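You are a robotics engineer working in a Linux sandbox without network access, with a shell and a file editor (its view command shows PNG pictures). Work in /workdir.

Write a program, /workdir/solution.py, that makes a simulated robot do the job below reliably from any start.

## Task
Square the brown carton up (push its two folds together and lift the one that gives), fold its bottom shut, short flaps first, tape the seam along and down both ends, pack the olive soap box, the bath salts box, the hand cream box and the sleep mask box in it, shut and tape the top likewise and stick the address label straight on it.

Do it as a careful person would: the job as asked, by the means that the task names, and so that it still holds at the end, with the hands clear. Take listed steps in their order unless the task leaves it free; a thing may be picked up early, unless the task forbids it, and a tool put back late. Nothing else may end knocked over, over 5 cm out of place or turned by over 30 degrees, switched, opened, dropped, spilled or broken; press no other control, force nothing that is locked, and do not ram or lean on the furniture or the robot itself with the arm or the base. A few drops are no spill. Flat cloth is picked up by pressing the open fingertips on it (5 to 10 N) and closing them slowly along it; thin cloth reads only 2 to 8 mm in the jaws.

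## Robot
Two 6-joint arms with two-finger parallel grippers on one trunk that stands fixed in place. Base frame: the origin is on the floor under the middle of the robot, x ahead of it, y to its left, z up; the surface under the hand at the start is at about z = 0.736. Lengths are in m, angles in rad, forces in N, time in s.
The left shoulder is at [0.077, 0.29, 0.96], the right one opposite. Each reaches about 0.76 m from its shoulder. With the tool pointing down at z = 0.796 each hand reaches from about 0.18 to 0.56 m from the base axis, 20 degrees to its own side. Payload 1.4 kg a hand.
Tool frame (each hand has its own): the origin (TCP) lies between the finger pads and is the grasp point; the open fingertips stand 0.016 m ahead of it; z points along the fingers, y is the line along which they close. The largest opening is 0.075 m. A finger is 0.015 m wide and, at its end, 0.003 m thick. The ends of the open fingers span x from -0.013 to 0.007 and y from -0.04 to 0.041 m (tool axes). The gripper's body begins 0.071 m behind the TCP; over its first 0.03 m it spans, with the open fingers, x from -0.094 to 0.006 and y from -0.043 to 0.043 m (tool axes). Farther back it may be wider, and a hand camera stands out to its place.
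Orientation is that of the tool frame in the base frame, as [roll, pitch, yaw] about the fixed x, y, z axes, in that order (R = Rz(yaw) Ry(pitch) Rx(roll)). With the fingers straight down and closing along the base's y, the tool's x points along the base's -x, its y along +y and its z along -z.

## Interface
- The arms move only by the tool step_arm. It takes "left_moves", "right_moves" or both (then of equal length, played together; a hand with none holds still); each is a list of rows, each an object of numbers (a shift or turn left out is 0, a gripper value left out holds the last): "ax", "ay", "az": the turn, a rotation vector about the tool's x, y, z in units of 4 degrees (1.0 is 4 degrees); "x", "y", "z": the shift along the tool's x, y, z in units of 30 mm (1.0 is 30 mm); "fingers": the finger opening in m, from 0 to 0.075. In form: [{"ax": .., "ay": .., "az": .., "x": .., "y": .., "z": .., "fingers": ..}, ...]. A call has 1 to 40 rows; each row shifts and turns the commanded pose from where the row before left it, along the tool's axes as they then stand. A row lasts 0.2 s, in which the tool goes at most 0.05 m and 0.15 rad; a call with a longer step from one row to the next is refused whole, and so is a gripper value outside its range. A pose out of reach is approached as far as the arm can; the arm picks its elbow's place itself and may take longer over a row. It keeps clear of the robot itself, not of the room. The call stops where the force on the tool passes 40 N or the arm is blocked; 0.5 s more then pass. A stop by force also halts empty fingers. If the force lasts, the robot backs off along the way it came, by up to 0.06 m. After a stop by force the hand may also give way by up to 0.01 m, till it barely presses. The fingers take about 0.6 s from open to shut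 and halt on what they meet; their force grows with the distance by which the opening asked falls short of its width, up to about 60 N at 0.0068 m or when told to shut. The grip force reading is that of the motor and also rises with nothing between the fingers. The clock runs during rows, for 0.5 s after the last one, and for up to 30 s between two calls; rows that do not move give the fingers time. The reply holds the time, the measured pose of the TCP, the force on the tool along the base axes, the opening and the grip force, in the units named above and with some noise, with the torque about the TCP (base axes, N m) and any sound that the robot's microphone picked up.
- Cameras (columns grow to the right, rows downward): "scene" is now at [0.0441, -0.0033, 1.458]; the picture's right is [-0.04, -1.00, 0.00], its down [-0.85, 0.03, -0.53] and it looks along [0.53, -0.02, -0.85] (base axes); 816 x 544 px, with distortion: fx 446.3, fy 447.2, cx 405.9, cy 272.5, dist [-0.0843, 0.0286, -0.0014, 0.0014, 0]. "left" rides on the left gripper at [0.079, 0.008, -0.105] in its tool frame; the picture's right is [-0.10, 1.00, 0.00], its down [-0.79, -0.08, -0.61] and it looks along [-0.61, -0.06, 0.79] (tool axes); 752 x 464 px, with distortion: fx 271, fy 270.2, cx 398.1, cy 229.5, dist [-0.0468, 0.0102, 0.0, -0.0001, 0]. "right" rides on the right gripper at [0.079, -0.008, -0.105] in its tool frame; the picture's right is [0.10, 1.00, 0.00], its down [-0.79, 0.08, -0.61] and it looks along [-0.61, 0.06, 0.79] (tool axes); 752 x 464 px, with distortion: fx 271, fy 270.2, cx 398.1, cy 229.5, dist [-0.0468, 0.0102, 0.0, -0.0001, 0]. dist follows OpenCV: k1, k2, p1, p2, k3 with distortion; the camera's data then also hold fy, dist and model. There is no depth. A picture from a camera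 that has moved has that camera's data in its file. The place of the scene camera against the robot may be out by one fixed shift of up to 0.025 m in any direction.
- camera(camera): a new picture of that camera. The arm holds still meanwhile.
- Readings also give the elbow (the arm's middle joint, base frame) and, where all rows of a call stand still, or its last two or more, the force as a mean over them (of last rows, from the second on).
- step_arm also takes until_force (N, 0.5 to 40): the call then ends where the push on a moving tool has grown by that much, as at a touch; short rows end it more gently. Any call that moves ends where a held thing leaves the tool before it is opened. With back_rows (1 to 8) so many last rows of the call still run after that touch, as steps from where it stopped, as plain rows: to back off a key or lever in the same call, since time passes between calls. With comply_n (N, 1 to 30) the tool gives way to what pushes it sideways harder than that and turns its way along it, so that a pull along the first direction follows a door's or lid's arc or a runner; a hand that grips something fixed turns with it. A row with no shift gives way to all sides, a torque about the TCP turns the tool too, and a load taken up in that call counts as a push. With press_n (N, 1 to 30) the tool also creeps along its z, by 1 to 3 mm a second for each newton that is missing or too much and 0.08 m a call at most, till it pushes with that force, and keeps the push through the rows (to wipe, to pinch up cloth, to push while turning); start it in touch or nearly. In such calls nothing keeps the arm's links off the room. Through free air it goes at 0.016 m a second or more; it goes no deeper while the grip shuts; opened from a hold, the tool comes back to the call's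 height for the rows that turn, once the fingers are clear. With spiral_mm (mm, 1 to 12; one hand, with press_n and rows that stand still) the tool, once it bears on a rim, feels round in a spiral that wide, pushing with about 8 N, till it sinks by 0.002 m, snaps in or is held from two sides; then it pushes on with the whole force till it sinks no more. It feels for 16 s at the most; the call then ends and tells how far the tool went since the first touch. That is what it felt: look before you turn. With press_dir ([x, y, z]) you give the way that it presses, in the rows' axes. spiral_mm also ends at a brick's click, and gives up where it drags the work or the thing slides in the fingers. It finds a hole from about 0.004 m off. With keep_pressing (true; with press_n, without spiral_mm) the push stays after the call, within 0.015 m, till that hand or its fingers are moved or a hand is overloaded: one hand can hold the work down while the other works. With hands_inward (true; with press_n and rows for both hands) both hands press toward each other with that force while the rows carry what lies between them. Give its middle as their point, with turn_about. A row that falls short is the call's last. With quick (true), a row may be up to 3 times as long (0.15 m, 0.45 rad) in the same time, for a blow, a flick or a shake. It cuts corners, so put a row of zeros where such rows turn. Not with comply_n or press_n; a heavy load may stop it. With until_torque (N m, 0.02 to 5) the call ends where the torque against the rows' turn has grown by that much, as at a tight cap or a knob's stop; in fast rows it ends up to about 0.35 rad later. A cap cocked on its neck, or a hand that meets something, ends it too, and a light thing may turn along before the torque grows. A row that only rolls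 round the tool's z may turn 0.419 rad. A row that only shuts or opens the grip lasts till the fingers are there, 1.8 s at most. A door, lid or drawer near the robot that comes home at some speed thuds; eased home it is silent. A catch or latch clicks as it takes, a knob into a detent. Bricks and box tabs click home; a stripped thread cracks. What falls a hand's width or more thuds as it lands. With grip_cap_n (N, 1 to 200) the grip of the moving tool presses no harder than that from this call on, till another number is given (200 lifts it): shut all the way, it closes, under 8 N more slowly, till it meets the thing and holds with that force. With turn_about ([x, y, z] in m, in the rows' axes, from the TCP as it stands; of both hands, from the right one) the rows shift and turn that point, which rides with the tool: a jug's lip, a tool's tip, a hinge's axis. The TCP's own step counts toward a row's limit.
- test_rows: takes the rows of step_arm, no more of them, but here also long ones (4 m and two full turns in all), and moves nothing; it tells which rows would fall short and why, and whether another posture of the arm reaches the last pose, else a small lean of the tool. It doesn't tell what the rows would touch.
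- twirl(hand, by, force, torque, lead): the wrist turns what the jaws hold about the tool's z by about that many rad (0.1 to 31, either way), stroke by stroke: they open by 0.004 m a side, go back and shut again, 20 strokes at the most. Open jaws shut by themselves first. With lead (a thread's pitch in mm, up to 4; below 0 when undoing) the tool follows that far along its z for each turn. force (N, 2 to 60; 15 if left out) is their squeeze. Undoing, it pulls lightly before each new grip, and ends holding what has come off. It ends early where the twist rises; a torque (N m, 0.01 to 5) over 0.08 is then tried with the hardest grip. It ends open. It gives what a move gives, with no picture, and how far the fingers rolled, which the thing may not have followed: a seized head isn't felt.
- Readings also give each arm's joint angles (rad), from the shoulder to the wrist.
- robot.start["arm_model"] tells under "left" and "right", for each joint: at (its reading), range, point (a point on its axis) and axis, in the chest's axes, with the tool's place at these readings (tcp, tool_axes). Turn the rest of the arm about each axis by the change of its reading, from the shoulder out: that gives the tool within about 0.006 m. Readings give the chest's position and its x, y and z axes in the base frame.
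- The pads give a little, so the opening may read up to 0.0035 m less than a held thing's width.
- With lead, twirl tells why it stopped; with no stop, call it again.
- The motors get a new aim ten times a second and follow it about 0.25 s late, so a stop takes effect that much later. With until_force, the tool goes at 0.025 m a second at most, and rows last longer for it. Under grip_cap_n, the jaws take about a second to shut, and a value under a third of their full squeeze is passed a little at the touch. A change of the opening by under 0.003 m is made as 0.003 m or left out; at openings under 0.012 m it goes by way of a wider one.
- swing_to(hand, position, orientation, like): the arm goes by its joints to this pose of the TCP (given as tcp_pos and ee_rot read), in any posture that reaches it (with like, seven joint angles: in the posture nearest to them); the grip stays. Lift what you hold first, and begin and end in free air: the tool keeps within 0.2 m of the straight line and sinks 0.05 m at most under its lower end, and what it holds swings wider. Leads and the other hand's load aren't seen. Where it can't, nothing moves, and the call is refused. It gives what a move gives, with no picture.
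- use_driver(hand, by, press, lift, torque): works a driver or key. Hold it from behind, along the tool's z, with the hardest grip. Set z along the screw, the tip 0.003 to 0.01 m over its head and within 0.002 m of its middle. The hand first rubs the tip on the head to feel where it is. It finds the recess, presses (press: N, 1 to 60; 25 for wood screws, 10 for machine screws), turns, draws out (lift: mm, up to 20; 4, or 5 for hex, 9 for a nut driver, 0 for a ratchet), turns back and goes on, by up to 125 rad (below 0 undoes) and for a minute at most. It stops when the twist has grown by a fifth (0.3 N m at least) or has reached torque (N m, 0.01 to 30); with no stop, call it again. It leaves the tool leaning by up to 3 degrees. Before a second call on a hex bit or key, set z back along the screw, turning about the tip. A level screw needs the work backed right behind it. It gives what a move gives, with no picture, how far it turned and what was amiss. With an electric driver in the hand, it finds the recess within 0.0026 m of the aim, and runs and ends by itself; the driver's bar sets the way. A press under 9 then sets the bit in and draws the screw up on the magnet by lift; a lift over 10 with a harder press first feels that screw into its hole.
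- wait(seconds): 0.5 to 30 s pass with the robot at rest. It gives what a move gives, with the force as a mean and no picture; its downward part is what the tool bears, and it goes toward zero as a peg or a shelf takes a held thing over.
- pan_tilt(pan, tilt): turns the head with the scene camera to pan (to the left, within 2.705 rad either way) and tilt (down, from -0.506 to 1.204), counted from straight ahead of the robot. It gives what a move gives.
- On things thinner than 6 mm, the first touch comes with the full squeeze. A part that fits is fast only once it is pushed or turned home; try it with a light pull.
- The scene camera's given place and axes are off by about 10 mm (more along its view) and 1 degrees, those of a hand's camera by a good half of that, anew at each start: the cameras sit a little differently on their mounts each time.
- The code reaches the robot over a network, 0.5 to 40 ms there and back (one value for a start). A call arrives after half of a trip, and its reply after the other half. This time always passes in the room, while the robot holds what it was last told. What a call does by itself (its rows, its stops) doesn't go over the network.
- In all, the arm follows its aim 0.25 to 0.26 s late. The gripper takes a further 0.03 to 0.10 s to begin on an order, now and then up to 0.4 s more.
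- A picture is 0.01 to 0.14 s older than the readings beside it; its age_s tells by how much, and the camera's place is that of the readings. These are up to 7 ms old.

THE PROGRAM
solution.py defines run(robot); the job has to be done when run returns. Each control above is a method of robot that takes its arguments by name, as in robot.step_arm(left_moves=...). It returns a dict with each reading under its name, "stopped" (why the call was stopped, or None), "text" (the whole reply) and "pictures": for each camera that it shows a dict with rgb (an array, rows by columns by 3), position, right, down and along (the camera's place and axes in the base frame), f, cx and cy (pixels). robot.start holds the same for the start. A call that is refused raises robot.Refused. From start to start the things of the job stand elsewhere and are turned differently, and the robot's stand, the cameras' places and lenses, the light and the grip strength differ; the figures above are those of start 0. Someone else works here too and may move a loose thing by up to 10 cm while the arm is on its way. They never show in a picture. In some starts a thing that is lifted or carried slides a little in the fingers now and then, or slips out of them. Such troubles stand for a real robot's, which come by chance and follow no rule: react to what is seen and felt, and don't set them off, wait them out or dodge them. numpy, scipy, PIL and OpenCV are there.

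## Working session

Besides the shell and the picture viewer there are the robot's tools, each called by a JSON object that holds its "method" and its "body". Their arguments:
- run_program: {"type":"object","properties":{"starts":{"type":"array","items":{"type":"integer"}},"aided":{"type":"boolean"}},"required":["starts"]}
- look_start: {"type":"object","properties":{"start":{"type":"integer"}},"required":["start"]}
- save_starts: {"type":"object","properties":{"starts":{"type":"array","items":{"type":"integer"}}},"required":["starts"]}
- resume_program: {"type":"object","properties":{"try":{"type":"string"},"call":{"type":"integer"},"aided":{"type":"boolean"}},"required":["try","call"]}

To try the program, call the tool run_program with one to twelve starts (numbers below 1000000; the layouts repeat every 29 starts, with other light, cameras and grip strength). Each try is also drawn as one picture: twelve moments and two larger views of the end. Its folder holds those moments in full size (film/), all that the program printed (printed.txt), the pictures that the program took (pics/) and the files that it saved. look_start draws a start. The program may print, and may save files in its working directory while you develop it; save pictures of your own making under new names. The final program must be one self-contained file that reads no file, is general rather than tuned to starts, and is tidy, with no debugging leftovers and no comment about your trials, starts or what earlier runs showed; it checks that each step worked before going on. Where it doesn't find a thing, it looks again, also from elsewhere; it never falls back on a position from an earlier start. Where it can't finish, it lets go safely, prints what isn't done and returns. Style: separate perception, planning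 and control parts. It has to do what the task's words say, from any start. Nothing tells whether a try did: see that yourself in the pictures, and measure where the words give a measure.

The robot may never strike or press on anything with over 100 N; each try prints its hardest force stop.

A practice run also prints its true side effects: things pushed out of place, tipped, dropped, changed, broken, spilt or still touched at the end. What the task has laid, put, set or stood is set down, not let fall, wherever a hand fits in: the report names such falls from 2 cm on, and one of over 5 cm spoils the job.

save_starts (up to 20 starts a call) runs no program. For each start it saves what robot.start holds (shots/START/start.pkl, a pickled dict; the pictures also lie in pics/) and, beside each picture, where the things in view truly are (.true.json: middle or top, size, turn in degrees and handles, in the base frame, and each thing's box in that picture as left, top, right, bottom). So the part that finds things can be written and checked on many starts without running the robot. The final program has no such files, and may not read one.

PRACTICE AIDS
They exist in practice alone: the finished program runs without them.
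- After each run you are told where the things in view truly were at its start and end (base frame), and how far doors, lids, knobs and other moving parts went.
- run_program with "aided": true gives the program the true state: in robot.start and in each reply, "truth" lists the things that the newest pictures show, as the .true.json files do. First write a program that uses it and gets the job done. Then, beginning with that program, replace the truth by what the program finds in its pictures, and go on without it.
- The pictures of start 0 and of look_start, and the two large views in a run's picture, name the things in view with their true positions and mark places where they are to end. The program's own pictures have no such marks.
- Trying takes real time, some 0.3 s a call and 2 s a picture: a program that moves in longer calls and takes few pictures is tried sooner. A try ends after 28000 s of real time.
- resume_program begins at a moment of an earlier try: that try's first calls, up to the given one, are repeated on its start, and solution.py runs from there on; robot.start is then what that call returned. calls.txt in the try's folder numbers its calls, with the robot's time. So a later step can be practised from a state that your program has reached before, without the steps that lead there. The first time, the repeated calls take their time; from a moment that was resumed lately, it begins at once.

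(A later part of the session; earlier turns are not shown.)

{"method": "run_program", "body": {"starts": [300,301,302,303,304,305,306,307,308,309,310,311]}}

```text
start 300: the program ran to its end; ended at 1385 s after 757 calls; force stops 0; side effects: none; picture: runs/127_start300/film.png
truly, at the start (base frame, m): brown carton middle [0.544, -0.253, 0.749], turned -115.0 degrees; olive soap box middle [0.485, 0.015, 0.763], turned -82.0 degrees; brown carton inside top [0.504, -0.234, 0.831], turned -115.0 degrees; bath salts box middle [0.456, 0.103, 0.768], turned -1.0 degrees; hand cream box middle [0.59, -0.003, 0.763], turned -83.0 degrees; sleep mask box middle [0.618, 0.153, 0.761], turned 133.0 degrees; address label middle [0.706, -0.002, 0.823], turned -76.0 degrees; brown carton front bottom flap middle [0.462, -0.215, 0.749], turned to 0.0 degrees (shut 90.0, open 0.0); brown carton left bottom flap middle [0.478, -0.189, 0.756], turned to 0.0 degrees (shut 90.0, open 0.0); brown carton back bottom flap middle [0.394, -0.359, 0.759], turned to 0.0 degrees (shut 90.0, open 0.0); brown carton left wall middle [0.557, -0.226, 0.756], turned to 2.0 degrees (shut 90.0, open 0.0); brown carton back wall middle [0.477, -0.398, 0.759], turned to 178.0 degrees (shut 90.0, open 0.0); brown carton left top flap middle [0.636, -0.263, 0.756], turned to 0.0 degrees (shut 90.0, open 0.0); brown carton front top flap middle [0.627, -0.292, 0.749], turned to 0.0 degrees (shut 90.0, open 0.0); twine spool middle [0.58, 0.261, 0.79], turned -96.0 degrees; brown carton back top flap middle [0.559, -0.437, 0.759], turned to 0.0 degrees (shut 90.0, open 0.0)
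truly, at the end (base frame, m): brown carton middle [0.541, -0.222, 0.8], turned -76.0 degrees; address label middle [0.431, -0.252, 0.852], turned -168.0 degrees; brown carton right top flap middle [0.478, -0.312, 0.847], turned to 90.0 degrees (shut 90.0, open 0.0); brown carton right wall middle [0.488, -0.351, 0.8], turned to 89.4 degrees (shut 90.0, open 0.0); brown carton back top flap middle [0.422, -0.253, 0.85], turned to 90.3 degrees (shut 90.0, open 0.0); brown carton back wall middle [0.382, -0.263, 0.8], turned to 90.6 degrees (shut 90.0, open 0.0); brown carton front top flap middle [0.501, -0.232, 0.85], turned to 90.2 degrees (shut 90.0, open 0.0); brown carton left top flap middle [0.445, -0.173, 0.847], turned to 90.0 degrees (shut 90.0, open 0.0); red tape gun middle [0.611, -0.62, 0.777], turned 2.0 degrees; note pad middle [0.466, -0.803, 0.753], turned -104.0 degrees
truly, parts that move: brown carton front bottom flap turns from 90 (shut) to 0 (open) degrees: 0 at the start, -3.5 to 90.3 on the way, 90 at the end; brown carton left bottom flap turns from 90 (shut) to 0 (open) degrees: 0 at the start, -40.4 to 130.6 on the way, 89.7 at the end; brown carton back bottom flap turns from 90 (shut) to 0 (open) degrees: 0 at the start, -1.3 to 90.3 on the way, 90 at the end; brown carton left wall turns from 90 (shut) to 0 (open) degrees: 2 at the start, 2 to 133.5 on the way, 89.4 at the end; brown carton back wall turns from 90 (shut) to 0 (open) degrees: 178 at the start, 46.5 to 178 on the way, 90.6 at the end; brown carton left top flap turns from 90 (shut) to 0 (open) degrees: 0 at the start, -5.6 to 131.6 on the way, 90 at the end; brown carton front top flap turns from 90 (shut) to 0 (open) degrees: 0 at the start, -5.1 to 90.3 on the way, 90.2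 at the end; brown carton back top flap turns from 90 (shut) to 0 (open) degrees: 0 at the start, -1.8 to 90.3 on the way, 90.3 at the end
All done.

start 301: the program ran to its end; ended at 1544 s after 821 calls; force stops 0; side effects: none; picture: runs/127_start301/film.png
truly, at the start (base frame, m): brown carton middle [0.532, -0.187, 0.738], turned -96.0 degrees; olive soap box middle [0.569, 0.157, 0.75], turned 138.0 degrees; brown carton inside top [0.487, -0.183, 0.819], turned -96.0 degrees; bath salts box middle [0.434, 0.136, 0.755], turned 27.0 degrees; hand cream box middle [0.615, -0.007, 0.75], turned -149.0 degrees; sleep mask box middle [0.412, 0.272, 0.748], turned -115.0 degrees; address label middle [0.661, 0.119, 0.811], turned -88.0 degrees; brown carton left bottom flap middle [0.448, -0.148, 0.744], turned to 0.0 degrees (shut 90.0, open 0.0); brown carton front bottom flap middle [0.441, -0.178, 0.738], turned to 0.0 degrees (shut 90.0, open 0.0); brown carton left wall middle [0.535, -0.157, 0.744], turned to 2.0 degrees (shut 90.0, open 0.0); brown carton back bottom flap middle [0.425, -0.337, 0.747], turned to 0.0 degrees (shut 90.0, open 0.0); brown carton back wall middle [0.516, -0.346, 0.747], turned to 178.0 degrees (shut 90.0, open 0.0); brown carton left top flap middle [0.622, -0.166, 0.744], turned to 0.0 degrees (shut 90.0, open 0.0); brown carton front top flap middle [0.623, -0.196, 0.738], turned to 0.0 degrees (shut 90.0, open 0.0); brown carton back top flap middle [0.606, -0.355, 0.747], turned to 0.0 degrees (shut 90.0, open 0.0); twine spool middle [0.529, 0.314, 0.782], turned -89.0 degrees
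truly, at the end (base frame, m): brown carton middle [0.552, -0.171, 0.788], turned -57.0 degrees; address label middle [0.455, -0.235, 0.841], turned -148.0 degrees; brown carton back top flap middle [0.449, -0.239, 0.839], turned to 90.2 degrees (shut 90.0, open 0.0); brown carton right top flap middle [0.522, -0.276, 0.835], turned to 89.9 degrees (shut 90.0, open 0.0); brown carton back wall middle [0.415, -0.261, 0.788], turned to 90.5 degrees (shut 90.0, open 0.0); brown carton right wall middle [0.544, -0.31, 0.788], turned to 89.5 degrees (shut 90.0, open 0.0); brown carton front top flap middle [0.517, -0.193, 0.839], turned to 90.2 degrees (shut 90.0, open 0.0); brown carton left top flap middle [0.445, -0.157, 0.835], turned to 89.9 degrees (shut 90.0, open 0.0); red tape gun middle [0.645, -0.526, 0.765], turned 25.0 degrees; note pad middle [0.539, -0.756, 0.742], turned -97.0 degrees
truly, parts that move: brown carton left bottom flap turns from 90 (shut) to 0 (open) degrees: 0 at the start, -42.6 to 131.4 on the way, 89.7 at the end; brown carton front bottom flap turns from 90 (shut) to 0 (open) degrees: 0 at the start, -3.8 to 90.3 on the way, 90 at the end; brown carton left wall turns from 90 (shut) to 0 (open) degrees: 2 at the start, 2 to 131.3 on the way, 89.5 at the end; brown carton back bottom flap turns from 90 (shut) to 0 (open) degrees: 0 at the start, -1.5 to 90.3 on the way, 90 at the end; brown carton back wall turns from 90 (shut) to 0 (open) degrees: 178 at the start, 48.7 to 178 on the way, 90.5 at the end; brown carton left top flap turns from 90 (shut) to 0 (open) degrees: 0 at the start, -5.3 to 128.8 on the way, 89.9 at the end; brown carton front top flap turns from 90 (shut) to 0 (open) degrees: 0 at the start, 0 to 90.3 on the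 way, 90.2 at the end; brown carton back top flap turns from 90 (shut) to 0 (open) degrees: 0 at the start, -3.5 to 90.3 on the way, 90.2 at the end
Trouble with packing the bath salts box: the bath salts box is not where it was.
Trouble with packing the hand cream box: the hand cream box is not to be seen.
Trouble with packing the hand cream box: the hand cream box is not to be seen.
All done.

start 302: the program ran to its end; ended at 1500 s after 791 calls; force stops 0; side effects: none; picture: runs/127_start302/film.png
truly, at the start (base frame, m): brown carton middle [0.518, -0.205, 0.743], turned -80.0 degrees; olive soap box middle [0.456, 0.074, 0.755], turned -109.0 degrees; brown carton inside top [0.474, -0.213, 0.825], turned -80.0 degrees; bath salts box middle [0.54, 0.114, 0.76], turned -69.0 degrees; hand cream box middle [0.59, -0.002, 0.755], turned 124.0 degrees; sleep mask box middle [0.748, 0.125, 0.754], turned 137.0 degrees; address label middle [0.729, -0.009, 0.816], turned -117.0 degrees; brown carton left bottom flap middle [0.427, -0.191, 0.75], turned to 0.0 degrees (shut 90.0, open 0.0); brown carton front bottom flap middle [0.428, -0.221, 0.743], turned to 0.0 degrees (shut 90.0, open 0.0); brown carton left wall middle [0.513, -0.175, 0.75], turned to 2.0 degrees (shut 90.0, open 0.0); brown carton back bottom flap middle [0.457, -0.379, 0.752], turned to 0.0 degrees (shut 90.0, open 0.0); brown carton back wall middle [0.547, -0.362, 0.752], turned to 178.0 degrees (shut 90.0, open 0.0); brown carton left top flap middle [0.599, -0.16, 0.75], turned to 0.0 degrees (shut 90.0, open 0.0); brown carton front top flap middle [0.608, -0.189, 0.743], turned to 0.0 degrees (shut 90.0, open 0.0); brown carton back top flap middle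 [0.637, -0.346, 0.752], turned to 0.0 degrees (shut 90.0, open 0.0); twine spool middle [0.573, 0.273, 0.786], turned -94.0 degrees
truly, at the end (base frame, m): brown carton middle [0.537, -0.179, 0.794], turned -77.0 degrees; address label middle [0.426, -0.21, 0.846], turned -166.0 degrees; brown carton right top flap middle [0.474, -0.268, 0.84], turned to 90.0 degrees (shut 90.0, open 0.0); brown carton right wall middle [0.483, -0.308, 0.794], turned to 89.1 degrees (shut 90.0, open 0.0); brown carton back top flap middle [0.418, -0.21, 0.844], turned to 90.3 degrees (shut 90.0, open 0.0); red tape gun middle [0.563, -0.563, 0.77], turned -17.0 degrees; brown carton back wall middle [0.378, -0.219, 0.794], turned to 90.9 degrees (shut 90.0, open 0.0); brown carton front top flap middle [0.498, -0.188, 0.844], turned to 90.2 degrees (shut 90.0, open 0.0); note pad middle [0.487, -0.794, 0.747], turned -102.0 degrees
truly, parts that move: brown carton left bottom flap turns from 90 (shut) to 0 (open) degrees: 0 at the start, -37.8 to 126.9 on the way, 89.7 at the end; brown carton front bottom flap turns from 90 (shut) to 0 (open) degrees: 0 at the start, -3.3 to 90.3 on the way, 90 at the end; brown carton left wall turns from 90 (shut) to 0 (open) degrees: 2 at the start, 2 to 130.7 on the way, 89.1 at the end; brown carton back bottom flap turns from 90 (shut) to 0 (open) degrees: 0 at the start, -3.4 to 90.3 on the way, 90 at the end; brown carton back wall turns from 90 (shut) to 0 (open) degrees: 178 at the start, 49.3 to 178 on the way, 90.9 at the end; brown carton left top flap turns from 90 (shut) to 0 (open) degrees: 0 at the start, -2.4 to 131.4 on the way, 90 at the end; brown carton front top flap turns from 90 (shut) to 0 (open) degrees: 0 at the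 start, -3.7 to 90.3 on the way, 90.2 at the end; brown carton back top flap turns from 90 (shut) to 0 (open) degrees: 0 at the start, -2 to 90.3 on the way, 90.3 at the end
All done.

start 303: the program ran to its end; ended at 1358 s after 763 calls; force stops 0; side effects: none; picture: runs/127_start303/film.png
truly, at the start (base frame, m): brown carton middle [0.348, -0.061, 0.733], turned -70.0 degrees; olive soap box middle [0.383, 0.144, 0.748], turned -74.0 degrees; brown carton inside top [0.306, -0.076, 0.815], turned -70.0 degrees; bath salts box middle [0.277, 0.344, 0.753], turned 62.0 degrees; hand cream box middle [0.469, 0.34, 0.748], turned -50.0 degrees; sleep mask box middle [0.365, 0.244, 0.745], turned -2.0 degrees; address label middle [0.563, 0.17, 0.807], turned -78.0 degrees; brown carton left bottom flap middle [0.255, -0.063, 0.74], turned to 0.0 degrees (shut 90.0, open 0.0); brown carton left wall middle [0.337, -0.033, 0.74], turned to 2.0 degrees (shut 90.0, open 0.0); brown carton front bottom flap middle [0.262, -0.093, 0.733], turned to 0.0 degrees (shut 90.0, open 0.0); brown carton left top flap middle [0.419, -0.002, 0.74], turned to 0.0 degrees (shut 90.0, open 0.0); brown carton front top flap middle [0.434, -0.029, 0.733], turned to 0.0 degrees (shut 90.0, open 0.0); twine spool middle [0.366, 0.418, 0.776], turned -85.0 degrees; brown carton back bottom flap middle [0.318, -0.242, 0.743], turned to 0.0 degrees (shut 90.0, open 0.0); brown carton back wall middle [0.403, -0.211, 0.743], turned to 178.0 degrees (shut 90.0, open 0.0); brown carton back top flap middle [0.489, -0.179, 0.743], turned to 0.0 degrees (shut 90.0, open 0.0)
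truly, at the end (base frame, m): brown carton middle [0.484, -0.112, 0.784], turned -56.0 degrees; address label middle [0.393, -0.177, 0.836], turned -144.0 degrees; red tape gun middle [0.509, -0.437, 0.76], turned -1.0 degrees; note pad middle [0.456, -0.649, 0.737], turned -93.0 degrees; brown carton right top flap middle [0.455, -0.218, 0.831], turned to 90.0 degrees (shut 90.0, open 0.0); brown carton back top flap middle [0.382, -0.182, 0.834], turned to 90.2 degrees (shut 90.0, open 0.0); brown carton right wall middle [0.478, -0.251, 0.784], turned to 89.2 degrees (shut 90.0, open 0.0); brown carton back wall middle [0.348, -0.204, 0.784], turned to 90.8 degrees (shut 90.0, open 0.0); brown carton front top flap middle [0.45, -0.135, 0.834], turned to 90.2 degrees (shut 90.0, open 0.0)
truly, parts that move: brown carton left bottom flap turns from 90 (shut) to 0 (open) degrees: 0 at the start, -43.3 to 131.5 on the way, 89.7 at the end; brown carton left wall turns from 90 (shut) to 0 (open) degrees: 2 at the start, 2 to 131.8 on the way, 89.2 at the end; brown carton front bottom flap turns from 90 (shut) to 0 (open) degrees: 0 at the start, -2.9 to 90.3 on the way, 90 at the end; brown carton left top flap turns from 90 (shut) to 0 (open) degrees: 0 at the start, -1.4 to 131.9 on the way, 90 at the end; brown carton front top flap turns from 90 (shut) to 0 (open) degrees: 0 at the start, -4.8 to 90.3 on the way, 90.2 at the end; brown carton back bottom flap turns from 90 (shut) to 0 (open) degrees: 0 at the start, -1.6 to 90.3 on the way, 90 at the end; brown carton back wall turns from 90 (shut) to 0 (open) degrees: 178 at the start, 48.2 to 178 on the way, 90.8 at the end; brown carton back top flap turns from 90 (shut) to 0 (open) degrees: 0 at the start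, -2.7 to 90.3 on the way, 90.2 at the end
Trouble with packing the olive soap box: the olive soap box is not where it was.
All done.

start 304: the program ran to its end; ended at 1665 s after 900 calls; force stops 0; side effects: none; picture: runs/127_start304/film.png
truly, at the start (base frame, m): brown carton middle [0.415, -0.134, 0.743], turned -92.0 degrees; olive soap box middle [0.365, 0.076, 0.757], turned 79.0 degrees; brown carton inside top [0.371, -0.133, 0.824], turned -92.0 degrees; bath salts box middle [0.437, 0.221, 0.763], turned 77.0 degrees; hand cream box middle [0.474, 0.082, 0.757], turned 60.0 degrees; sleep mask box middle [0.337, 0.209, 0.755], turned 159.0 degrees; address label middle [0.608, 0.067, 0.816], turned -90.0 degrees; twine spool middle [0.407, 0.321, 0.786], turned -87.0 degrees; brown carton left bottom flap middle [0.329, -0.101, 0.749], turned to 0.0 degrees (shut 90.0, open 0.0); brown carton front bottom flap middle [0.324, -0.131, 0.743], turned to 0.0 degrees (shut 90.0, open 0.0); brown carton back bottom flap middle [0.318, -0.291, 0.752], turned to 0.0 degrees (shut 90.0, open 0.0); brown carton left wall middle [0.416, -0.104, 0.749], turned to 2.0 degrees (shut 90.0, open 0.0); brown carton back wall middle [0.409, -0.294, 0.752], turned to 178.0 degrees (shut 90.0, open 0.0); brown carton left top flap middle [0.504, -0.108, 0.749], turned to 0.0 degrees (shut 90.0, open 0.0); toilet roll middle [0.628, 0.324, 0.792], turned 93.0 degrees; brown carton front top flap middle [0.507, -0.138, 0.743], turned to 0.0 degrees (shut 90.0, open 0.0)
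truly, at the end (base frame, m): brown carton middle [0.497, -0.129, 0.793], turned -60.0 degrees; address label middle [0.4, -0.196, 0.846], turned -149.0 degrees; red tape gun middle [0.474, -0.513, 0.77], turned 10.0 degrees; brown carton right top flap middle [0.462, -0.233, 0.84], turned to 90.0 degrees (shut 90.0, open 0.0); brown carton right wall middle [0.483, -0.268, 0.793], turned to 89.1 degrees (shut 90.0, open 0.0); brown carton back top flap middle [0.392, -0.193, 0.844], turned to 90.2 degrees (shut 90.0, open 0.0); brown carton back wall middle [0.357, -0.213, 0.793], turned to 90.9 degrees (shut 90.0, open 0.0); note pad middle [0.462, -0.748, 0.747], turned -95.0 degrees; brown carton front top flap middle [0.462, -0.15, 0.844], turned to 90.2 degrees (shut 90.0, open 0.0)
truly, parts that move: brown carton left bottom flap turns from 90 (shut) to 0 (open) degrees: 0 at the start, -44.9 to 128.9 on the way, 89.7 at the end; brown carton front bottom flap turns from 90 (shut) to 0 (open) degrees: 0 at the start, -3.5 to 90.3 on the way, 90 at the end; brown carton back bottom flap turns from 90 (shut) to 0 (open) degrees: 0 at the start, -4.5 to 90.3 on the way, 90 at the end; brown carton left wall turns from 90 (shut) to 0 (open) degrees: 2 at the start, 2 to 129.8 on the way, 89.1 at the end; brown carton back wall turns from 90 (shut) to 0 (open) degrees: 178 at the start, 50.2 to 178 on the way, 90.9 at the end; brown carton left top flap turns from 90 (shut) to 0 (open) degrees: 0 at the start, -0.8 to 128.2 on the way, 90 at the end; brown carton front top flap turns from 90 (shut) to 0 (open) degrees: 0 at the start, -1.3 to 90.3 on the way, 90.2 at the end; brown carton back top flap turns from 90 (shut) to 0 (open) degrees: 0 at the start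, -1.9 to 90.3 on the way, 90.2 at the end
Trouble with shutting and taping the bottom: an arm was stopped: stopped in row 30 (right hand): the held thing left the tool; the commanded pose is now the measured one.
Trouble with shutting and taping the bottom: the tape gun is not where it was.
Trouble with shutting and taping the bottom: the tape gun is not where it was.
All done.

start 305: the program ran to its end; ended at 1460 s after 776 calls; force stops 0; side effects: none; picture: runs/127_start305/film.png
truly, at the start (base frame, m): brown carton middle [0.513, -0.222, 0.75], turned -98.0 degrees; olive soap box middle [0.433, 0.023, 0.763], turned 86.0 degrees; brown carton inside top [0.468, -0.216, 0.832], turned -98.0 degrees; bath salts box middle [0.5, 0.029, 0.767], turned 91.0 degrees; hand cream box middle [0.571, -0.023, 0.763], turned -62.0 degrees; sleep mask box middle [0.455, 0.141, 0.761], turned -6.0 degrees; address label middle [0.7, 0.039, 0.824], turned -73.0 degrees; brown carton left bottom flap middle [0.43, -0.181, 0.757], turned to 0.0 degrees (shut 90.0, open 0.0); brown carton front bottom flap middle [0.422, -0.21, 0.75], turned to 0.0 degrees (shut 90.0, open 0.0); brown carton back bottom flap middle [0.401, -0.369, 0.76], turned to 0.0 degrees (shut 90.0, open 0.0); brown carton left wall middle [0.517, -0.192, 0.757], turned to 2.0 degrees (shut 90.0, open 0.0); brown carton back wall middle [0.491, -0.381, 0.76], turned to 178.0 degrees (shut 90.0, open 0.0); brown carton left top flap middle [0.603, -0.204, 0.757], turned to 0.0 degrees (shut 90.0, open 0.0); brown carton front top flap middle [0.603, -0.234, 0.75], turned to 0.0 degrees (shut 90.0, open 0.0); twine spool middle [0.573, 0.284, 0.79], turned -94.0 degrees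; brown carton back top flap middle [0.582, -0.393, 0.76], turned to 0.0 degrees (shut 90.0, open 0.0)
truly, at the end (base frame, m): brown carton middle [0.543, -0.203, 0.801], turned -71.0 degrees; address label middle [0.437, -0.243, 0.853], turned -162.0 degrees; brown carton right top flap middle [0.489, -0.297, 0.848], turned to 90.0 degrees (shut 90.0, open 0.0); brown carton right wall middle [0.502, -0.336, 0.801], turned to 89.9 degrees (shut 90.0, open 0.0); brown carton back top flap middle [0.427, -0.243, 0.851], turned to 90.2 degrees (shut 90.0, open 0.0); red tape gun middle [0.539, -0.577, 0.777], turned -1.0 degrees; brown carton back wall middle [0.388, -0.257, 0.801], turned to 90.1 degrees (shut 90.0, open 0.0); brown carton front top flap middle [0.505, -0.217, 0.851], turned to 90.2 degrees (shut 90.0, open 0.0); brown carton left top flap middle [0.443, -0.163, 0.848], turned to 90.0 degrees (shut 90.0, open 0.0); note pad middle [0.495, -0.783, 0.755], turned -102.0 degrees
truly, parts that move: brown carton left bottom flap turns from 90 (shut) to 0 (open) degrees: 0 at the start, -40.7 to 132.5 on the way, 89.7 at the end; brown carton front bottom flap turns from 90 (shut) to 0 (open) degrees: 0 at the start, -3.4 to 90.3 on the way, 90 at the end; brown carton back bottom flap turns from 90 (shut) to 0 (open) degrees: 0 at the start, -1.4 to 90.3 on the way, 90 at the end; brown carton left wall turns from 90 (shut) to 0 (open) degrees: 2 at the start, 2 to 134.1 on the way, 89.9 at the end; brown carton back wall turns from 90 (shut) to 0 (open) degrees: 178 at the start, 45.9 to 178 on the way, 90.1 at the end; brown carton left top flap turns from 90 (shut) to 0 (open) degrees: 0 at the start, -1.8 to 127.9 on the way, 90 at the end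; brown carton front top flap turns from 90 (shut) to 0 (open) degrees: 0 at the start, -3.5 to 90.3 on the way, 90.2 at the end; brown carton back top flap turns from 90 (shut) to 0 (open) degrees: 0 at the start, -2.2 to 90.3 on the way, 90.2 at the end
All done.

start 306: the program ran to its end; ended at 1422 s after 744 calls; force stops 0; side effects: none; picture: runs/127_start306/film.png
truly, at the start (base frame, m): brown carton middle [0.498, -0.152, 0.741], turned -82.0 degrees; olive soap box middle [0.46, 0.084, 0.754], turned 12.0 degrees; brown carton inside top [0.454, -0.158, 0.823], turned -82.0 degrees; bath salts box middle [0.472, 0.259, 0.759], turned 14.0 degrees; hand cream box middle [0.591, 0.092, 0.754], turned 114.0 degrees; sleep mask box middle [0.623, 0.228, 0.752], turned 84.0 degrees; address label middle [0.694, 0.014, 0.814], turned -87.0 degrees; brown carton left bottom flap middle [0.407, -0.134, 0.748], turned to 0.0 degrees (shut 90.0, open 0.0); brown carton front bottom flap middle [0.407, -0.164, 0.741], turned to 0.0 degrees (shut 90.0, open 0.0); brown carton left wall middle [0.494, -0.122, 0.748], turned to 2.0 degrees (shut 90.0, open 0.0); brown carton back bottom flap middle [0.429, -0.323, 0.75], turned to 0.0 degrees (shut 90.0, open 0.0); brown carton back wall middle [0.519, -0.311, 0.75], turned to 178.0 degrees (shut 90.0, open 0.0); brown carton left top flap middle [0.581, -0.111, 0.748], turned to 0.0 degrees (shut 90.0, open 0.0); brown carton front top flap middle [0.588, -0.14, 0.741], turned to 0.0 degrees (shut 90.0, open 0.0); brown carton back top flap middle [0.61, -0.298, 0.75], turned to 0.0 degrees (shut 90.0, open 0.0); twine spool middle [0.581, 0.322, 0.784], turned -97.0 degrees
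truly, at the end (base frame, m): brown carton middle [0.555, -0.159, 0.792], turned -58.0 degrees; address label middle [0.458, -0.221, 0.844], turned -153.0 degrees; brown carton back top flap middle [0.45, -0.224, 0.842], turned to 90.2 degrees (shut 90.0, open 0.0); red tape gun middle [0.552, -0.548, 0.768], turned -10.0 degrees; brown carton right top flap middle [0.522, -0.263, 0.838], turned to 90.0 degrees (shut 90.0, open 0.0); brown carton back wall middle [0.416, -0.245, 0.792], turned to 90.2 degrees (shut 90.0, open 0.0); brown carton right wall middle [0.544, -0.297, 0.792], turned to 89.8 degrees (shut 90.0, open 0.0); note pad middle [0.442, -0.739, 0.745], turned -105.0 degrees; brown carton front top flap middle [0.52, -0.18, 0.842], turned to 90.2 degrees (shut 90.0, open 0.0); brown carton left top flap middle [0.448, -0.141, 0.838], turned to 90.0 degrees (shut 90.0, open 0.0)
truly, parts that move: brown carton left bottom flap turns from 90 (shut) to 0 (open) degrees: 0 at the start, -35.9 to 125.9 on the way, 89.7 at the end; brown carton front bottom flap turns from 90 (shut) to 0 (open) degrees: 0 at the start, -3.6 to 90.3 on the way, 90 at the end; brown carton left wall turns from 90 (shut) to 0 (open) degrees: 2 at the start, 2 to 131.7 on the way, 89.8 at the end; brown carton back bottom flap turns from 90 (shut) to 0 (open) degrees: 0 at the start, -1.5 to 90.3 on the way, 90 at the end; brown carton back wall turns from 90 (shut) to 0 (open) degrees: 178 at the start, 48.3 to 178 on the way, 90.2 at the end; brown carton left top flap turns from 90 (shut) to 0 (open) degrees: 0 at the start, -0.6 to 129.7 on the way, 90 at the end; brown carton front top flap turns from 90 (shut) to 0 (open) degrees: 0 at the start, -1.1 to 90.3 on the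 way, 90.2 at the end; brown carton back top flap turns from 90 (shut) to 0 (open) degrees: 0 at the start, -3 to 90.3 on the way, 90.2 at the end
Trouble with packing the hand cream box: the hand cream box is not where it was.
All done.

start 307: the program ran to its end; ended at 1622 s after 854 calls; force stops 0; side effects: none; picture: runs/127_start307/film.png
truly, at the start (base frame, m): brown carton middle [0.454, -0.267, 0.741], turned -73.0 degrees; olive soap box middle [0.283, -0.107, 0.754], turned -57.0 degrees; brown carton inside top [0.411, -0.28, 0.822], turned -73.0 degrees; bath salts box middle [0.316, 0.075, 0.759], turned 162.0 degrees; hand cream box middle [0.431, -0.017, 0.754], turned -13.0 degrees; sleep mask box middle [0.479, 0.111, 0.752], turned -64.0 degrees; address label middle [0.566, -0.054, 0.814], turned -105.0 degrees; twine spool middle [0.44, 0.216, 0.784], turned -97.0 degrees; brown carton left bottom flap middle [0.361, -0.263, 0.747], turned to 0.0 degrees (shut 90.0, open 0.0); brown carton front bottom flap middle [0.366, -0.293, 0.741], turned to 0.0 degrees (shut 90.0, open 0.0); brown carton left wall middle [0.445, -0.238, 0.747], turned to 2.0 degrees (shut 90.0, open 0.0); brown carton back bottom flap middle [0.412, -0.446, 0.75], turned to 0.0 degrees (shut 90.0, open 0.0); brown carton left top flap middle [0.529, -0.213, 0.747], turned to 0.0 degrees (shut 90.0, open 0.0); brown carton back wall middle [0.5, -0.42, 0.75], turned to 178.0 degrees (shut 90.0, open 0.0); brown carton front top flap middle [0.541, -0.241, 0.741], turned to 0.0 degrees (shut 90.0, open 0.0); brown carton back top flap middle [0.587, -0.394, 0.75], turned to 0.0 degrees (shut 90.0, open 0.0)
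truly, at the end (base frame, m): brown carton middle [0.48, -0.239, 0.791], turned -82.0 degrees; address label middle [0.368, -0.251, 0.844], turned -172.0 degrees; brown carton right top flap middle [0.409, -0.32, 0.838], turned to 90.0 degrees (shut 90.0, open 0.0); brown carton right wall middle [0.414, -0.361, 0.791], turned to 89.8 degrees (shut 90.0, open 0.0); red tape gun middle [0.445, -0.618, 0.768], turned 3.0 degrees; brown carton back top flap middle [0.359, -0.255, 0.842], turned to 90.3 degrees (shut 90.0, open 0.0); brown carton front top flap middle [0.44, -0.244, 0.842], turned to 90.2 degrees (shut 90.0, open 0.0); brown carton back wall middle [0.318, -0.261, 0.791], turned to 90.2 degrees (shut 90.0, open 0.0); brown carton left top flap middle [0.39, -0.179, 0.838], turned to 90.0 degrees (shut 90.0, open 0.0); twine spool middle [0.44, 0.216, 0.784], turned -97.0 degrees
truly, parts that move: brown carton left bottom flap turns from 90 (shut) to 0 (open) degrees: 0 at the start, -41.5 to 128.8 on the way, 89.7 at the end; brown carton front bottom flap turns from 90 (shut) to 0 (open) degrees: 0 at the start, -3.8 to 90.3 on the way, 90 at the end; brown carton left wall turns from 90 (shut) to 0 (open) degrees: 2 at the start, 2 to 134.8 on the way, 89.8 at the end; brown carton back bottom flap turns from 90 (shut) to 0 (open) degrees: 0 at the start, -3.4 to 90.3 on the way, 90 at the end; brown carton left top flap turns from 90 (shut) to 0 (open) degrees: 0 at the start, -0.4 to 133.2 on the way, 90 at the end; brown carton back wall turns from 90 (shut) to 0 (open) degrees: 178 at the start, 45.2 to 178 on the way, 90.2 at the end; brown carton front top flap turns from 90 (shut) to 0 (open) degrees: 0 at the start, 0 to 90.3 on the way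, 90.2 at the end; brown carton back top flap turns from 90 (shut) to 0 (open) degrees: 0 at the start, -3.6 to 90.3 on the way, 90.3 at the end
Trouble with packing the olive soap box: the left hand has slipped or is caught.
All done.

start 308: the program ran to its end; ended at 1501 s after 798 calls; force stops 0; side effects: none; picture: runs/127_start308/film.png
truly, at the start (base frame, m): olive soap box middle [0.419, 0.041, 0.763], turned -90.0 degrees; brown carton inside top [0.478, -0.157, 0.831], turned -93.0 degrees; bath salts box middle [0.406, 0.131, 0.769], turned 37.0 degrees; hand cream box middle [0.534, 0.005, 0.763], turned 176.0 degrees; sleep mask box middle [0.633, 0.166, 0.761], turned 4.0 degrees; address label middle [0.649, 0.043, 0.822], turned -93.0 degrees; brown carton left bottom flap middle [0.437, -0.125, 0.756], turned to 0.0 degrees (shut 90.0, open 0.0); brown carton front bottom flap middle [0.431, -0.155, 0.749], turned to 0.0 degrees (shut 90.0, open 0.0); brown carton back bottom flap middle [0.422, -0.314, 0.758], turned to 0.0 degrees (shut 90.0, open 0.0); twine spool middle [0.529, 0.301, 0.793], turned -93.0 degrees; brown carton left wall middle [0.524, -0.13, 0.756], turned to 2.0 degrees (shut 90.0, open 0.0); brown carton back wall middle [0.514, -0.319, 0.758], turned to 178.0 degrees (shut 90.0, open 0.0); brown carton left top flap middle [0.612, -0.135, 0.756], turned to 0.0 degrees (shut 90.0, open 0.0); brown carton front top flap middle [0.614, -0.165, 0.749], turned to 0.0 degrees (shut 90.0, open 0.0); label feeder middle [0.675, 0.042, 0.785], turned -93.0 degrees; brown carton back top flap middle [0.605, -0.325, 0.758], turned to 0.0 degrees (shut 90.0, open 0.0)
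truly, at the end (base frame, m): brown carton middle [0.505, -0.142, 0.8], turned -60.0 degrees; address label middle [0.407, -0.203, 0.852], turned -148.0 degrees; red tape gun middle [0.523, -0.546, 0.776], turned 2.0 degrees; brown carton right top flap middle [0.47, -0.244, 0.846], turned to 89.9 degrees (shut 90.0, open 0.0); brown carton back top flap middle [0.399, -0.203, 0.85], turned to 90.2 degrees (shut 90.0, open 0.0); brown carton right wall middle [0.49, -0.28, 0.8], turned to 90.0 degrees (shut 90.0, open 0.0); brown carton back wall middle [0.363, -0.223, 0.8], turned to 90.0 degrees (shut 90.0, open 0.0); note pad middle [0.458, -0.767, 0.753], turned -101.0 degrees; brown carton front top flap middle [0.47, -0.162, 0.85], turned to 90.2 degrees (shut 90.0, open 0.0); brown carton left top flap middle [0.399, -0.121, 0.846], turned to 89.9 degrees (shut 90.0, open 0.0)
truly, parts that move: brown carton left bottom flap turns from 90 (shut) to 0 (open) degrees: 0 at the start, -40.9 to 132.4 on the way, 89.7 at the end; brown carton front bottom flap turns from 90 (shut) to 0 (open) degrees: 0 at the start, -3.6 to 90.3 on the way, 90 at the end; brown carton back bottom flap turns from 90 (shut) to 0 (open) degrees: 0 at the start, -1.4 to 90.3 on the way, 90 at the end; brown carton left wall turns from 90 (shut) to 0 (open) degrees: 2 at the start, 2 to 135 on the way, 90 at the end; brown carton back wall turns from 90 (shut) to 0 (open) degrees: 178 at the start, 45 to 178 on the way, 90 at the end; brown carton left top flap turns from 90 (shut) to 0 (open) degrees: 0 at the start, -2.5 to 108 on the way, 89.9 at the end; brown carton front top flap turns from 90 (shut) to 0 (open) degrees: 0 at the start, -1.4 to 90.3 on the way, 90.2 at the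 end; brown carton back top flap turns from 90 (shut) to 0 (open) degrees: 0 at the start, -3.1 to 90.3 on the way, 90.2 at the end
Trouble with packing the olive soap box: the left hand has slipped or is caught.
All done.

start 309: the program ran to its end; ended at 1373 s after 770 calls; force stops 0; side effects: none; picture: runs/127_start309/film.png
truly, at the start (base frame, m): brown carton middle [0.496, -0.153, 0.743], turned -82.0 degrees; olive soap box middle [0.31, -0.01, 0.755], turned -136.0 degrees; brown carton inside top [0.452, -0.159, 0.825], turned -82.0 degrees; bath salts box middle [0.325, 0.211, 0.76], turned -165.0 degrees; hand cream box middle [0.438, 0.073, 0.755], turned 118.0 degrees; sleep mask box middle [0.469, 0.191, 0.754], turned 78.0 degrees; address label middle [0.565, 0.083, 0.817], turned -95.0 degrees; brown carton left bottom flap middle [0.406, -0.135, 0.75], turned to 0.0 degrees (shut 90.0, open 0.0); brown carton front bottom flap middle [0.406, -0.166, 0.743], turned to 0.0 degrees (shut 90.0, open 0.0); brown carton left wall middle [0.492, -0.123, 0.75], turned to 2.0 degrees (shut 90.0, open 0.0); brown carton back bottom flap middle [0.429, -0.324, 0.753], turned to 0.0 degrees (shut 90.0, open 0.0); twine spool middle [0.414, 0.305, 0.782], turned -90.0 degrees; brown carton back wall middle [0.519, -0.311, 0.753], turned to 178.0 degrees (shut 90.0, open 0.0); brown carton left top flap middle [0.579, -0.11, 0.75], turned to 0.0 degrees (shut 90.0, open 0.0); brown carton front top flap middle [0.587, -0.139, 0.743], turned to 0.0 degrees (shut 90.0, open 0.0); brown carton back top flap middle [0.61, -0.298, 0.753], turned to 0.0 degrees (shut 90.0, open 0.0)
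truly, at the end (base frame, m): brown carton middle [0.491, -0.123, 0.794], turned -57.0 degrees; address label middle [0.394, -0.184, 0.846], turned -145.0 degrees; red tape gun middle [0.463, -0.541, 0.77], turned -2.0 degrees; brown carton right top flap middle [0.46, -0.228, 0.841], turned to 90.0 degrees (shut 90.0, open 0.0); brown carton right wall middle [0.482, -0.263, 0.794], turned to 89.3 degrees (shut 90.0, open 0.0); brown carton back top flap middle [0.388, -0.191, 0.844], turned to 90.2 degrees (shut 90.0, open 0.0); brown carton back wall middle [0.354, -0.213, 0.794], turned to 90.7 degrees (shut 90.0, open 0.0); note pad middle [0.407, -0.765, 0.747], turned -98.0 degrees; brown carton front top flap middle [0.456, -0.145, 0.844], turned to 90.2 degrees (shut 90.0, open 0.0)
truly, parts that move: brown carton left bottom flap turns from 90 (shut) to 0 (open) degrees: 0 at the start, -42.9 to 130.4 on the way, 89.7 at the end; brown carton front bottom flap turns from 90 (shut) to 0 (open) degrees: 0 at the start, -2.6 to 90.3 on the way, 90 at the end; brown carton left wall turns from 90 (shut) to 0 (open) degrees: 2 at the start, 2 to 135 on the way, 89.3 at the end; brown carton back bottom flap turns from 90 (shut) to 0 (open) degrees: 0 at the start, -1.6 to 90.3 on the way, 90 at the end; brown carton back wall turns from 90 (shut) to 0 (open) degrees: 178 at the start, 45 to 178 on the way, 90.7 at the end; brown carton left top flap turns from 90 (shut) to 0 (open) degrees: 0 at the start, -1 to 124.7 on the way, 90 at the end; brown carton front top flap turns from 90 (shut) to 0 (open) degrees: 0 at the start, -0.9 to 90.3 on the way, 90.2 at the end; brown carton back top flap turns from 90 (shut) to 0 (open) degrees: 0 at the start, -2.7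 to 90.3 on the way, 90.2 at the end
Trouble with sticking the label on: the left hand has missed its grip.
Trouble with sticking the label on: the left hand has missed its grip.
All done.

start 310: the program ran to its end; ended at 1294 s after 712 calls; force stops 0; side effects: none; picture: runs/127_start310/film.png
truly, at the start (base frame, m): brown carton middle [0.466, -0.139, 0.736], turned -92.0 degrees; olive soap box middle [0.479, 0.021, 0.749], turned 20.0 degrees; brown carton inside top [0.421, -0.137, 0.818], turned -92.0 degrees; bath salts box middle [0.316, 0.156, 0.754], turned -100.0 degrees; hand cream box middle [0.355, 0.241, 0.749], turned -4.0 degrees; sleep mask box middle [0.496, 0.174, 0.747], turned -123.0 degrees; address label middle [0.588, 0.067, 0.809], turned -92.0 degrees; brown carton left bottom flap middle [0.379, -0.106, 0.743], turned to 0.0 degrees (shut 90.0, open 0.0); brown carton front bottom flap middle [0.374, -0.136, 0.736], turned to 0.0 degrees (shut 90.0, open 0.0); brown carton back bottom flap middle [0.369, -0.295, 0.745], turned to 0.0 degrees (shut 90.0, open 0.0); brown carton left wall middle [0.467, -0.109, 0.743], turned to 2.0 degrees (shut 90.0, open 0.0); twine spool middle [0.461, 0.322, 0.781], turned -92.0 degrees; brown carton back wall middle [0.46, -0.299, 0.745], turned to 178.0 degrees (shut 90.0, open 0.0); brown carton left top flap middle [0.554, -0.112, 0.743], turned to 0.0 degrees (shut 90.0, open 0.0); brown carton front top flap middle [0.557, -0.142, 0.736], turned to 0.0 degrees (shut 90.0, open 0.0); brown carton back top flap middle [0.551, -0.302, 0.745], turned to 0.0 degrees (shut 90.0, open 0.0)
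truly, at the end (base frame, m): brown carton middle [0.496, -0.134, 0.787], turned -59.0 degrees; address label middle [0.404, -0.198, 0.839], turned -147.0 degrees; red tape gun middle [0.476, -0.523, 0.763], turned 3.0 degrees; brown carton right top flap middle [0.463, -0.238, 0.833], turned to 89.9 degrees (shut 90.0, open 0.0); brown carton back top flap middle [0.392, -0.199, 0.837], turned to 90.2 degrees (shut 90.0, open 0.0); brown carton right wall middle [0.485, -0.273, 0.787], turned to 89.1 degrees (shut 90.0, open 0.0); note pad middle [0.415, -0.747, 0.74], turned -100.0 degrees; brown carton back wall middle [0.357, -0.22, 0.787], turned to 90.9 degrees (shut 90.0, open 0.0); brown carton front top flap middle [0.461, -0.155, 0.837], turned to 90.2 degrees (shut 90.0, open 0.0)
truly, parts that move: brown carton left bottom flap turns from 90 (shut) to 0 (open) degrees: 0 at the start, -40 to 132.9 on the way, 89.7 at the end; brown carton front bottom flap turns from 90 (shut) to 0 (open) degrees: 0 at the start, -3.5 to 90.3 on the way, 90 at the end; brown carton back bottom flap turns from 90 (shut) to 0 (open) degrees: 0 at the start, -1.4 to 90.3 on the way, 90 at the end; brown carton left wall turns from 90 (shut) to 0 (open) degrees: 2 at the start, 2 to 134.6 on the way, 89.1 at the end; brown carton back wall turns from 90 (shut) to 0 (open) degrees: 178 at the start, 45.4 to 178 on the way, 90.9 at the end; brown carton left top flap turns from 90 (shut) to 0 (open) degrees: 0 at the start, -0.7 to 128.6 on the way, 89.9 at the end; brown carton front top flap turns from 90 (shut) to 0 (open) degrees: 0 at the start, -2.8 to 90.3 on the way, 90.2 at the end; brown carton back top flap turns from 90 (shut) to 0 (open) degrees: 0 at the start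, -2.2 to 90.3 on the way, 90.2 at the end
All done.

start 311: the program ran to its end; ended at 1392 s after 748 calls; force stops 0; side effects: none; picture: runs/127_start311/film.png
truly, at the start (base frame, m): brown carton middle [0.535, -0.046, 0.734], turned -110.0 degrees; olive soap box middle [0.58, 0.342, 0.748], turned 14.0 degrees; brown carton inside top [0.494, -0.031, 0.816], turned -110.0 degrees; bath salts box middle [0.526, 0.207, 0.753], turned -145.0 degrees; hand cream box middle [0.39, 0.181, 0.748], turned -176.0 degrees; sleep mask box middle [0.374, 0.308, 0.745], turned -165.0 degrees; address label middle [0.639, 0.233, 0.807], turned -103.0 degrees; brown carton back bottom flap middle [0.395, -0.165, 0.744], turned to 0.0 degrees (shut 90.0, open 0.0); brown carton right bottom flap middle [0.388, -0.195, 0.737], turned to -0.0 degrees (shut 90.0, open 0.0); brown carton front bottom flap middle [0.45, -0.015, 0.734], turned to 0.0 degrees (shut 90.0, open 0.0); brown carton left bottom flap middle [0.464, 0.012, 0.741], turned to 0.0 degrees (shut 90.0, open 0.0); brown carton back wall middle [0.481, -0.197, 0.744], turned to 178.0 degrees (shut 90.0, open 0.0); brown carton left wall middle [0.546, -0.018, 0.741], turned to 2.0 degrees (shut 90.0, open 0.0); twine spool middle [0.443, 0.446, 0.774], turned -85.0 degrees; brown carton back top flap middle [0.567, -0.228, 0.744], turned to 0.0 degrees (shut 90.0, open 0.0); brown carton front top flap middle [0.621, -0.077, 0.734], turned to 0.0 degrees (shut 90.0, open 0.0)
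truly, at the end (base frame, m): brown carton middle [0.495, -0.143, 0.785], turned -60.0 degrees; address label middle [0.396, -0.199, 0.837], turned -148.0 degrees; brown carton right top flap middle [0.459, -0.247, 0.831], turned to 90.0 degrees (shut 90.0, open 0.0); brown carton back top flap middle [0.389, -0.206, 0.835], turned to 90.3 degrees (shut 90.0, open 0.0); brown carton right wall middle [0.48, -0.282, 0.785], turned to 89.1 degrees (shut 90.0, open 0.0); note pad middle [0.52, -0.621, 0.738], turned -93.0 degrees; brown carton back wall middle [0.354, -0.226, 0.785], turned to 90.9 degrees (shut 90.0, open 0.0); brown carton front top flap middle [0.46, -0.163, 0.835], turned to 90.2 degrees (shut 90.0, open 0.0); red tape gun middle [0.605, -0.392, 0.761], turned 27.0 degrees; brown carton left top flap middle [0.39, -0.123, 0.831], turned to 90.0 degrees (shut 90.0, open 0.0)
truly, parts that move: brown carton back bottom flap turns from 90 (shut) to 0 (open) degrees: 0 at the start, -1.6 to 90.3 on the way, 90 at the end; brown carton right bottom flap turns from 90 (shut) to 0 (open) degrees: -0 at the start, -5.6 to 133.7 on the way, 89.7 at the end; brown carton front bottom flap turns from 90 (shut) to 0 (open) degrees: 0 at the start, -3.5 to 90.3 on the way, 89.9 at the end; brown carton left bottom flap turns from 90 (shut) to 0 (open) degrees: 0 at the start, -40.4 to 131.1 on the way, 89.7 at the end; brown carton back wall turns from 90 (shut) to 0 (open) degrees: 178 at the start, 47.2 to 178 on the way, 90.9 at the end; brown carton left wall turns from 90 (shut) to 0 (open) degrees: 2 at the start, 2 to 132.8 on the way, 89.1 at the end; brown carton back top flap turns from 90 (shut) to 0 (open) degrees: 0 at the start, -3.2 to 90.3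 on the way, 90.3 at the end; brown carton front top flap turns from 90 (shut) to 0 (open) degrees: 0 at the start, -0.3 to 90.3 on the way, 90.2 at the end
Trouble with packing the olive soap box: the olive soap box is not where it was.
All done.
```

```bash
cd /workdir; cat tmp/f1.py; rm -f tmp/m0.png; python3 tmp/f1.py 127
```

```text
import sys;sys.path.insert(0,'/workdir/dev')
from dev import *
"last scene picture of each try of a run"
ims=[];N=[]
for d in sorted(glob.glob('/workdir/runs/%s_*'%sys.argv[1])):
    f=sorted(glob.glob(d+'/pics/*_scene.png'),key=lambda f:int(os.path.basename(f).split('_')[0]))[-1]
    ims.append(cv2.resize(cv2.imread(f)[150:400,290:560],None,fx=1.3,fy=1.3,interpolation=cv2.INTER_CUBIC));N.append(int(d.split('start')[-1]))
mont(ims,'/workdir/tmp/m0.png',4,1,N)
```

View /workdir/tmp/m0.png

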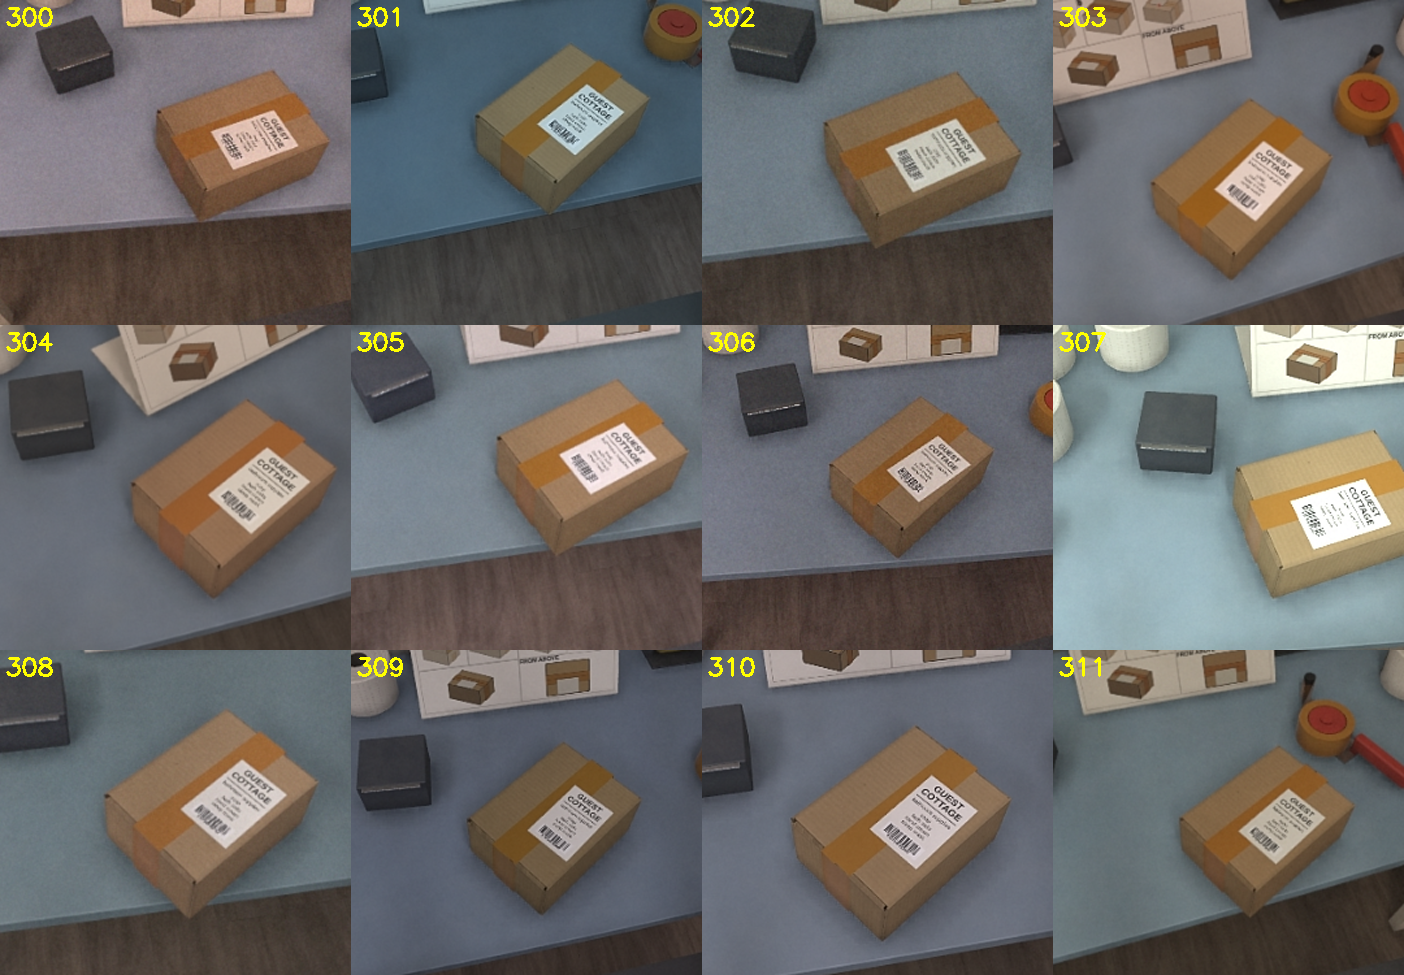

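View /workdir/runs/127_start304/film.png

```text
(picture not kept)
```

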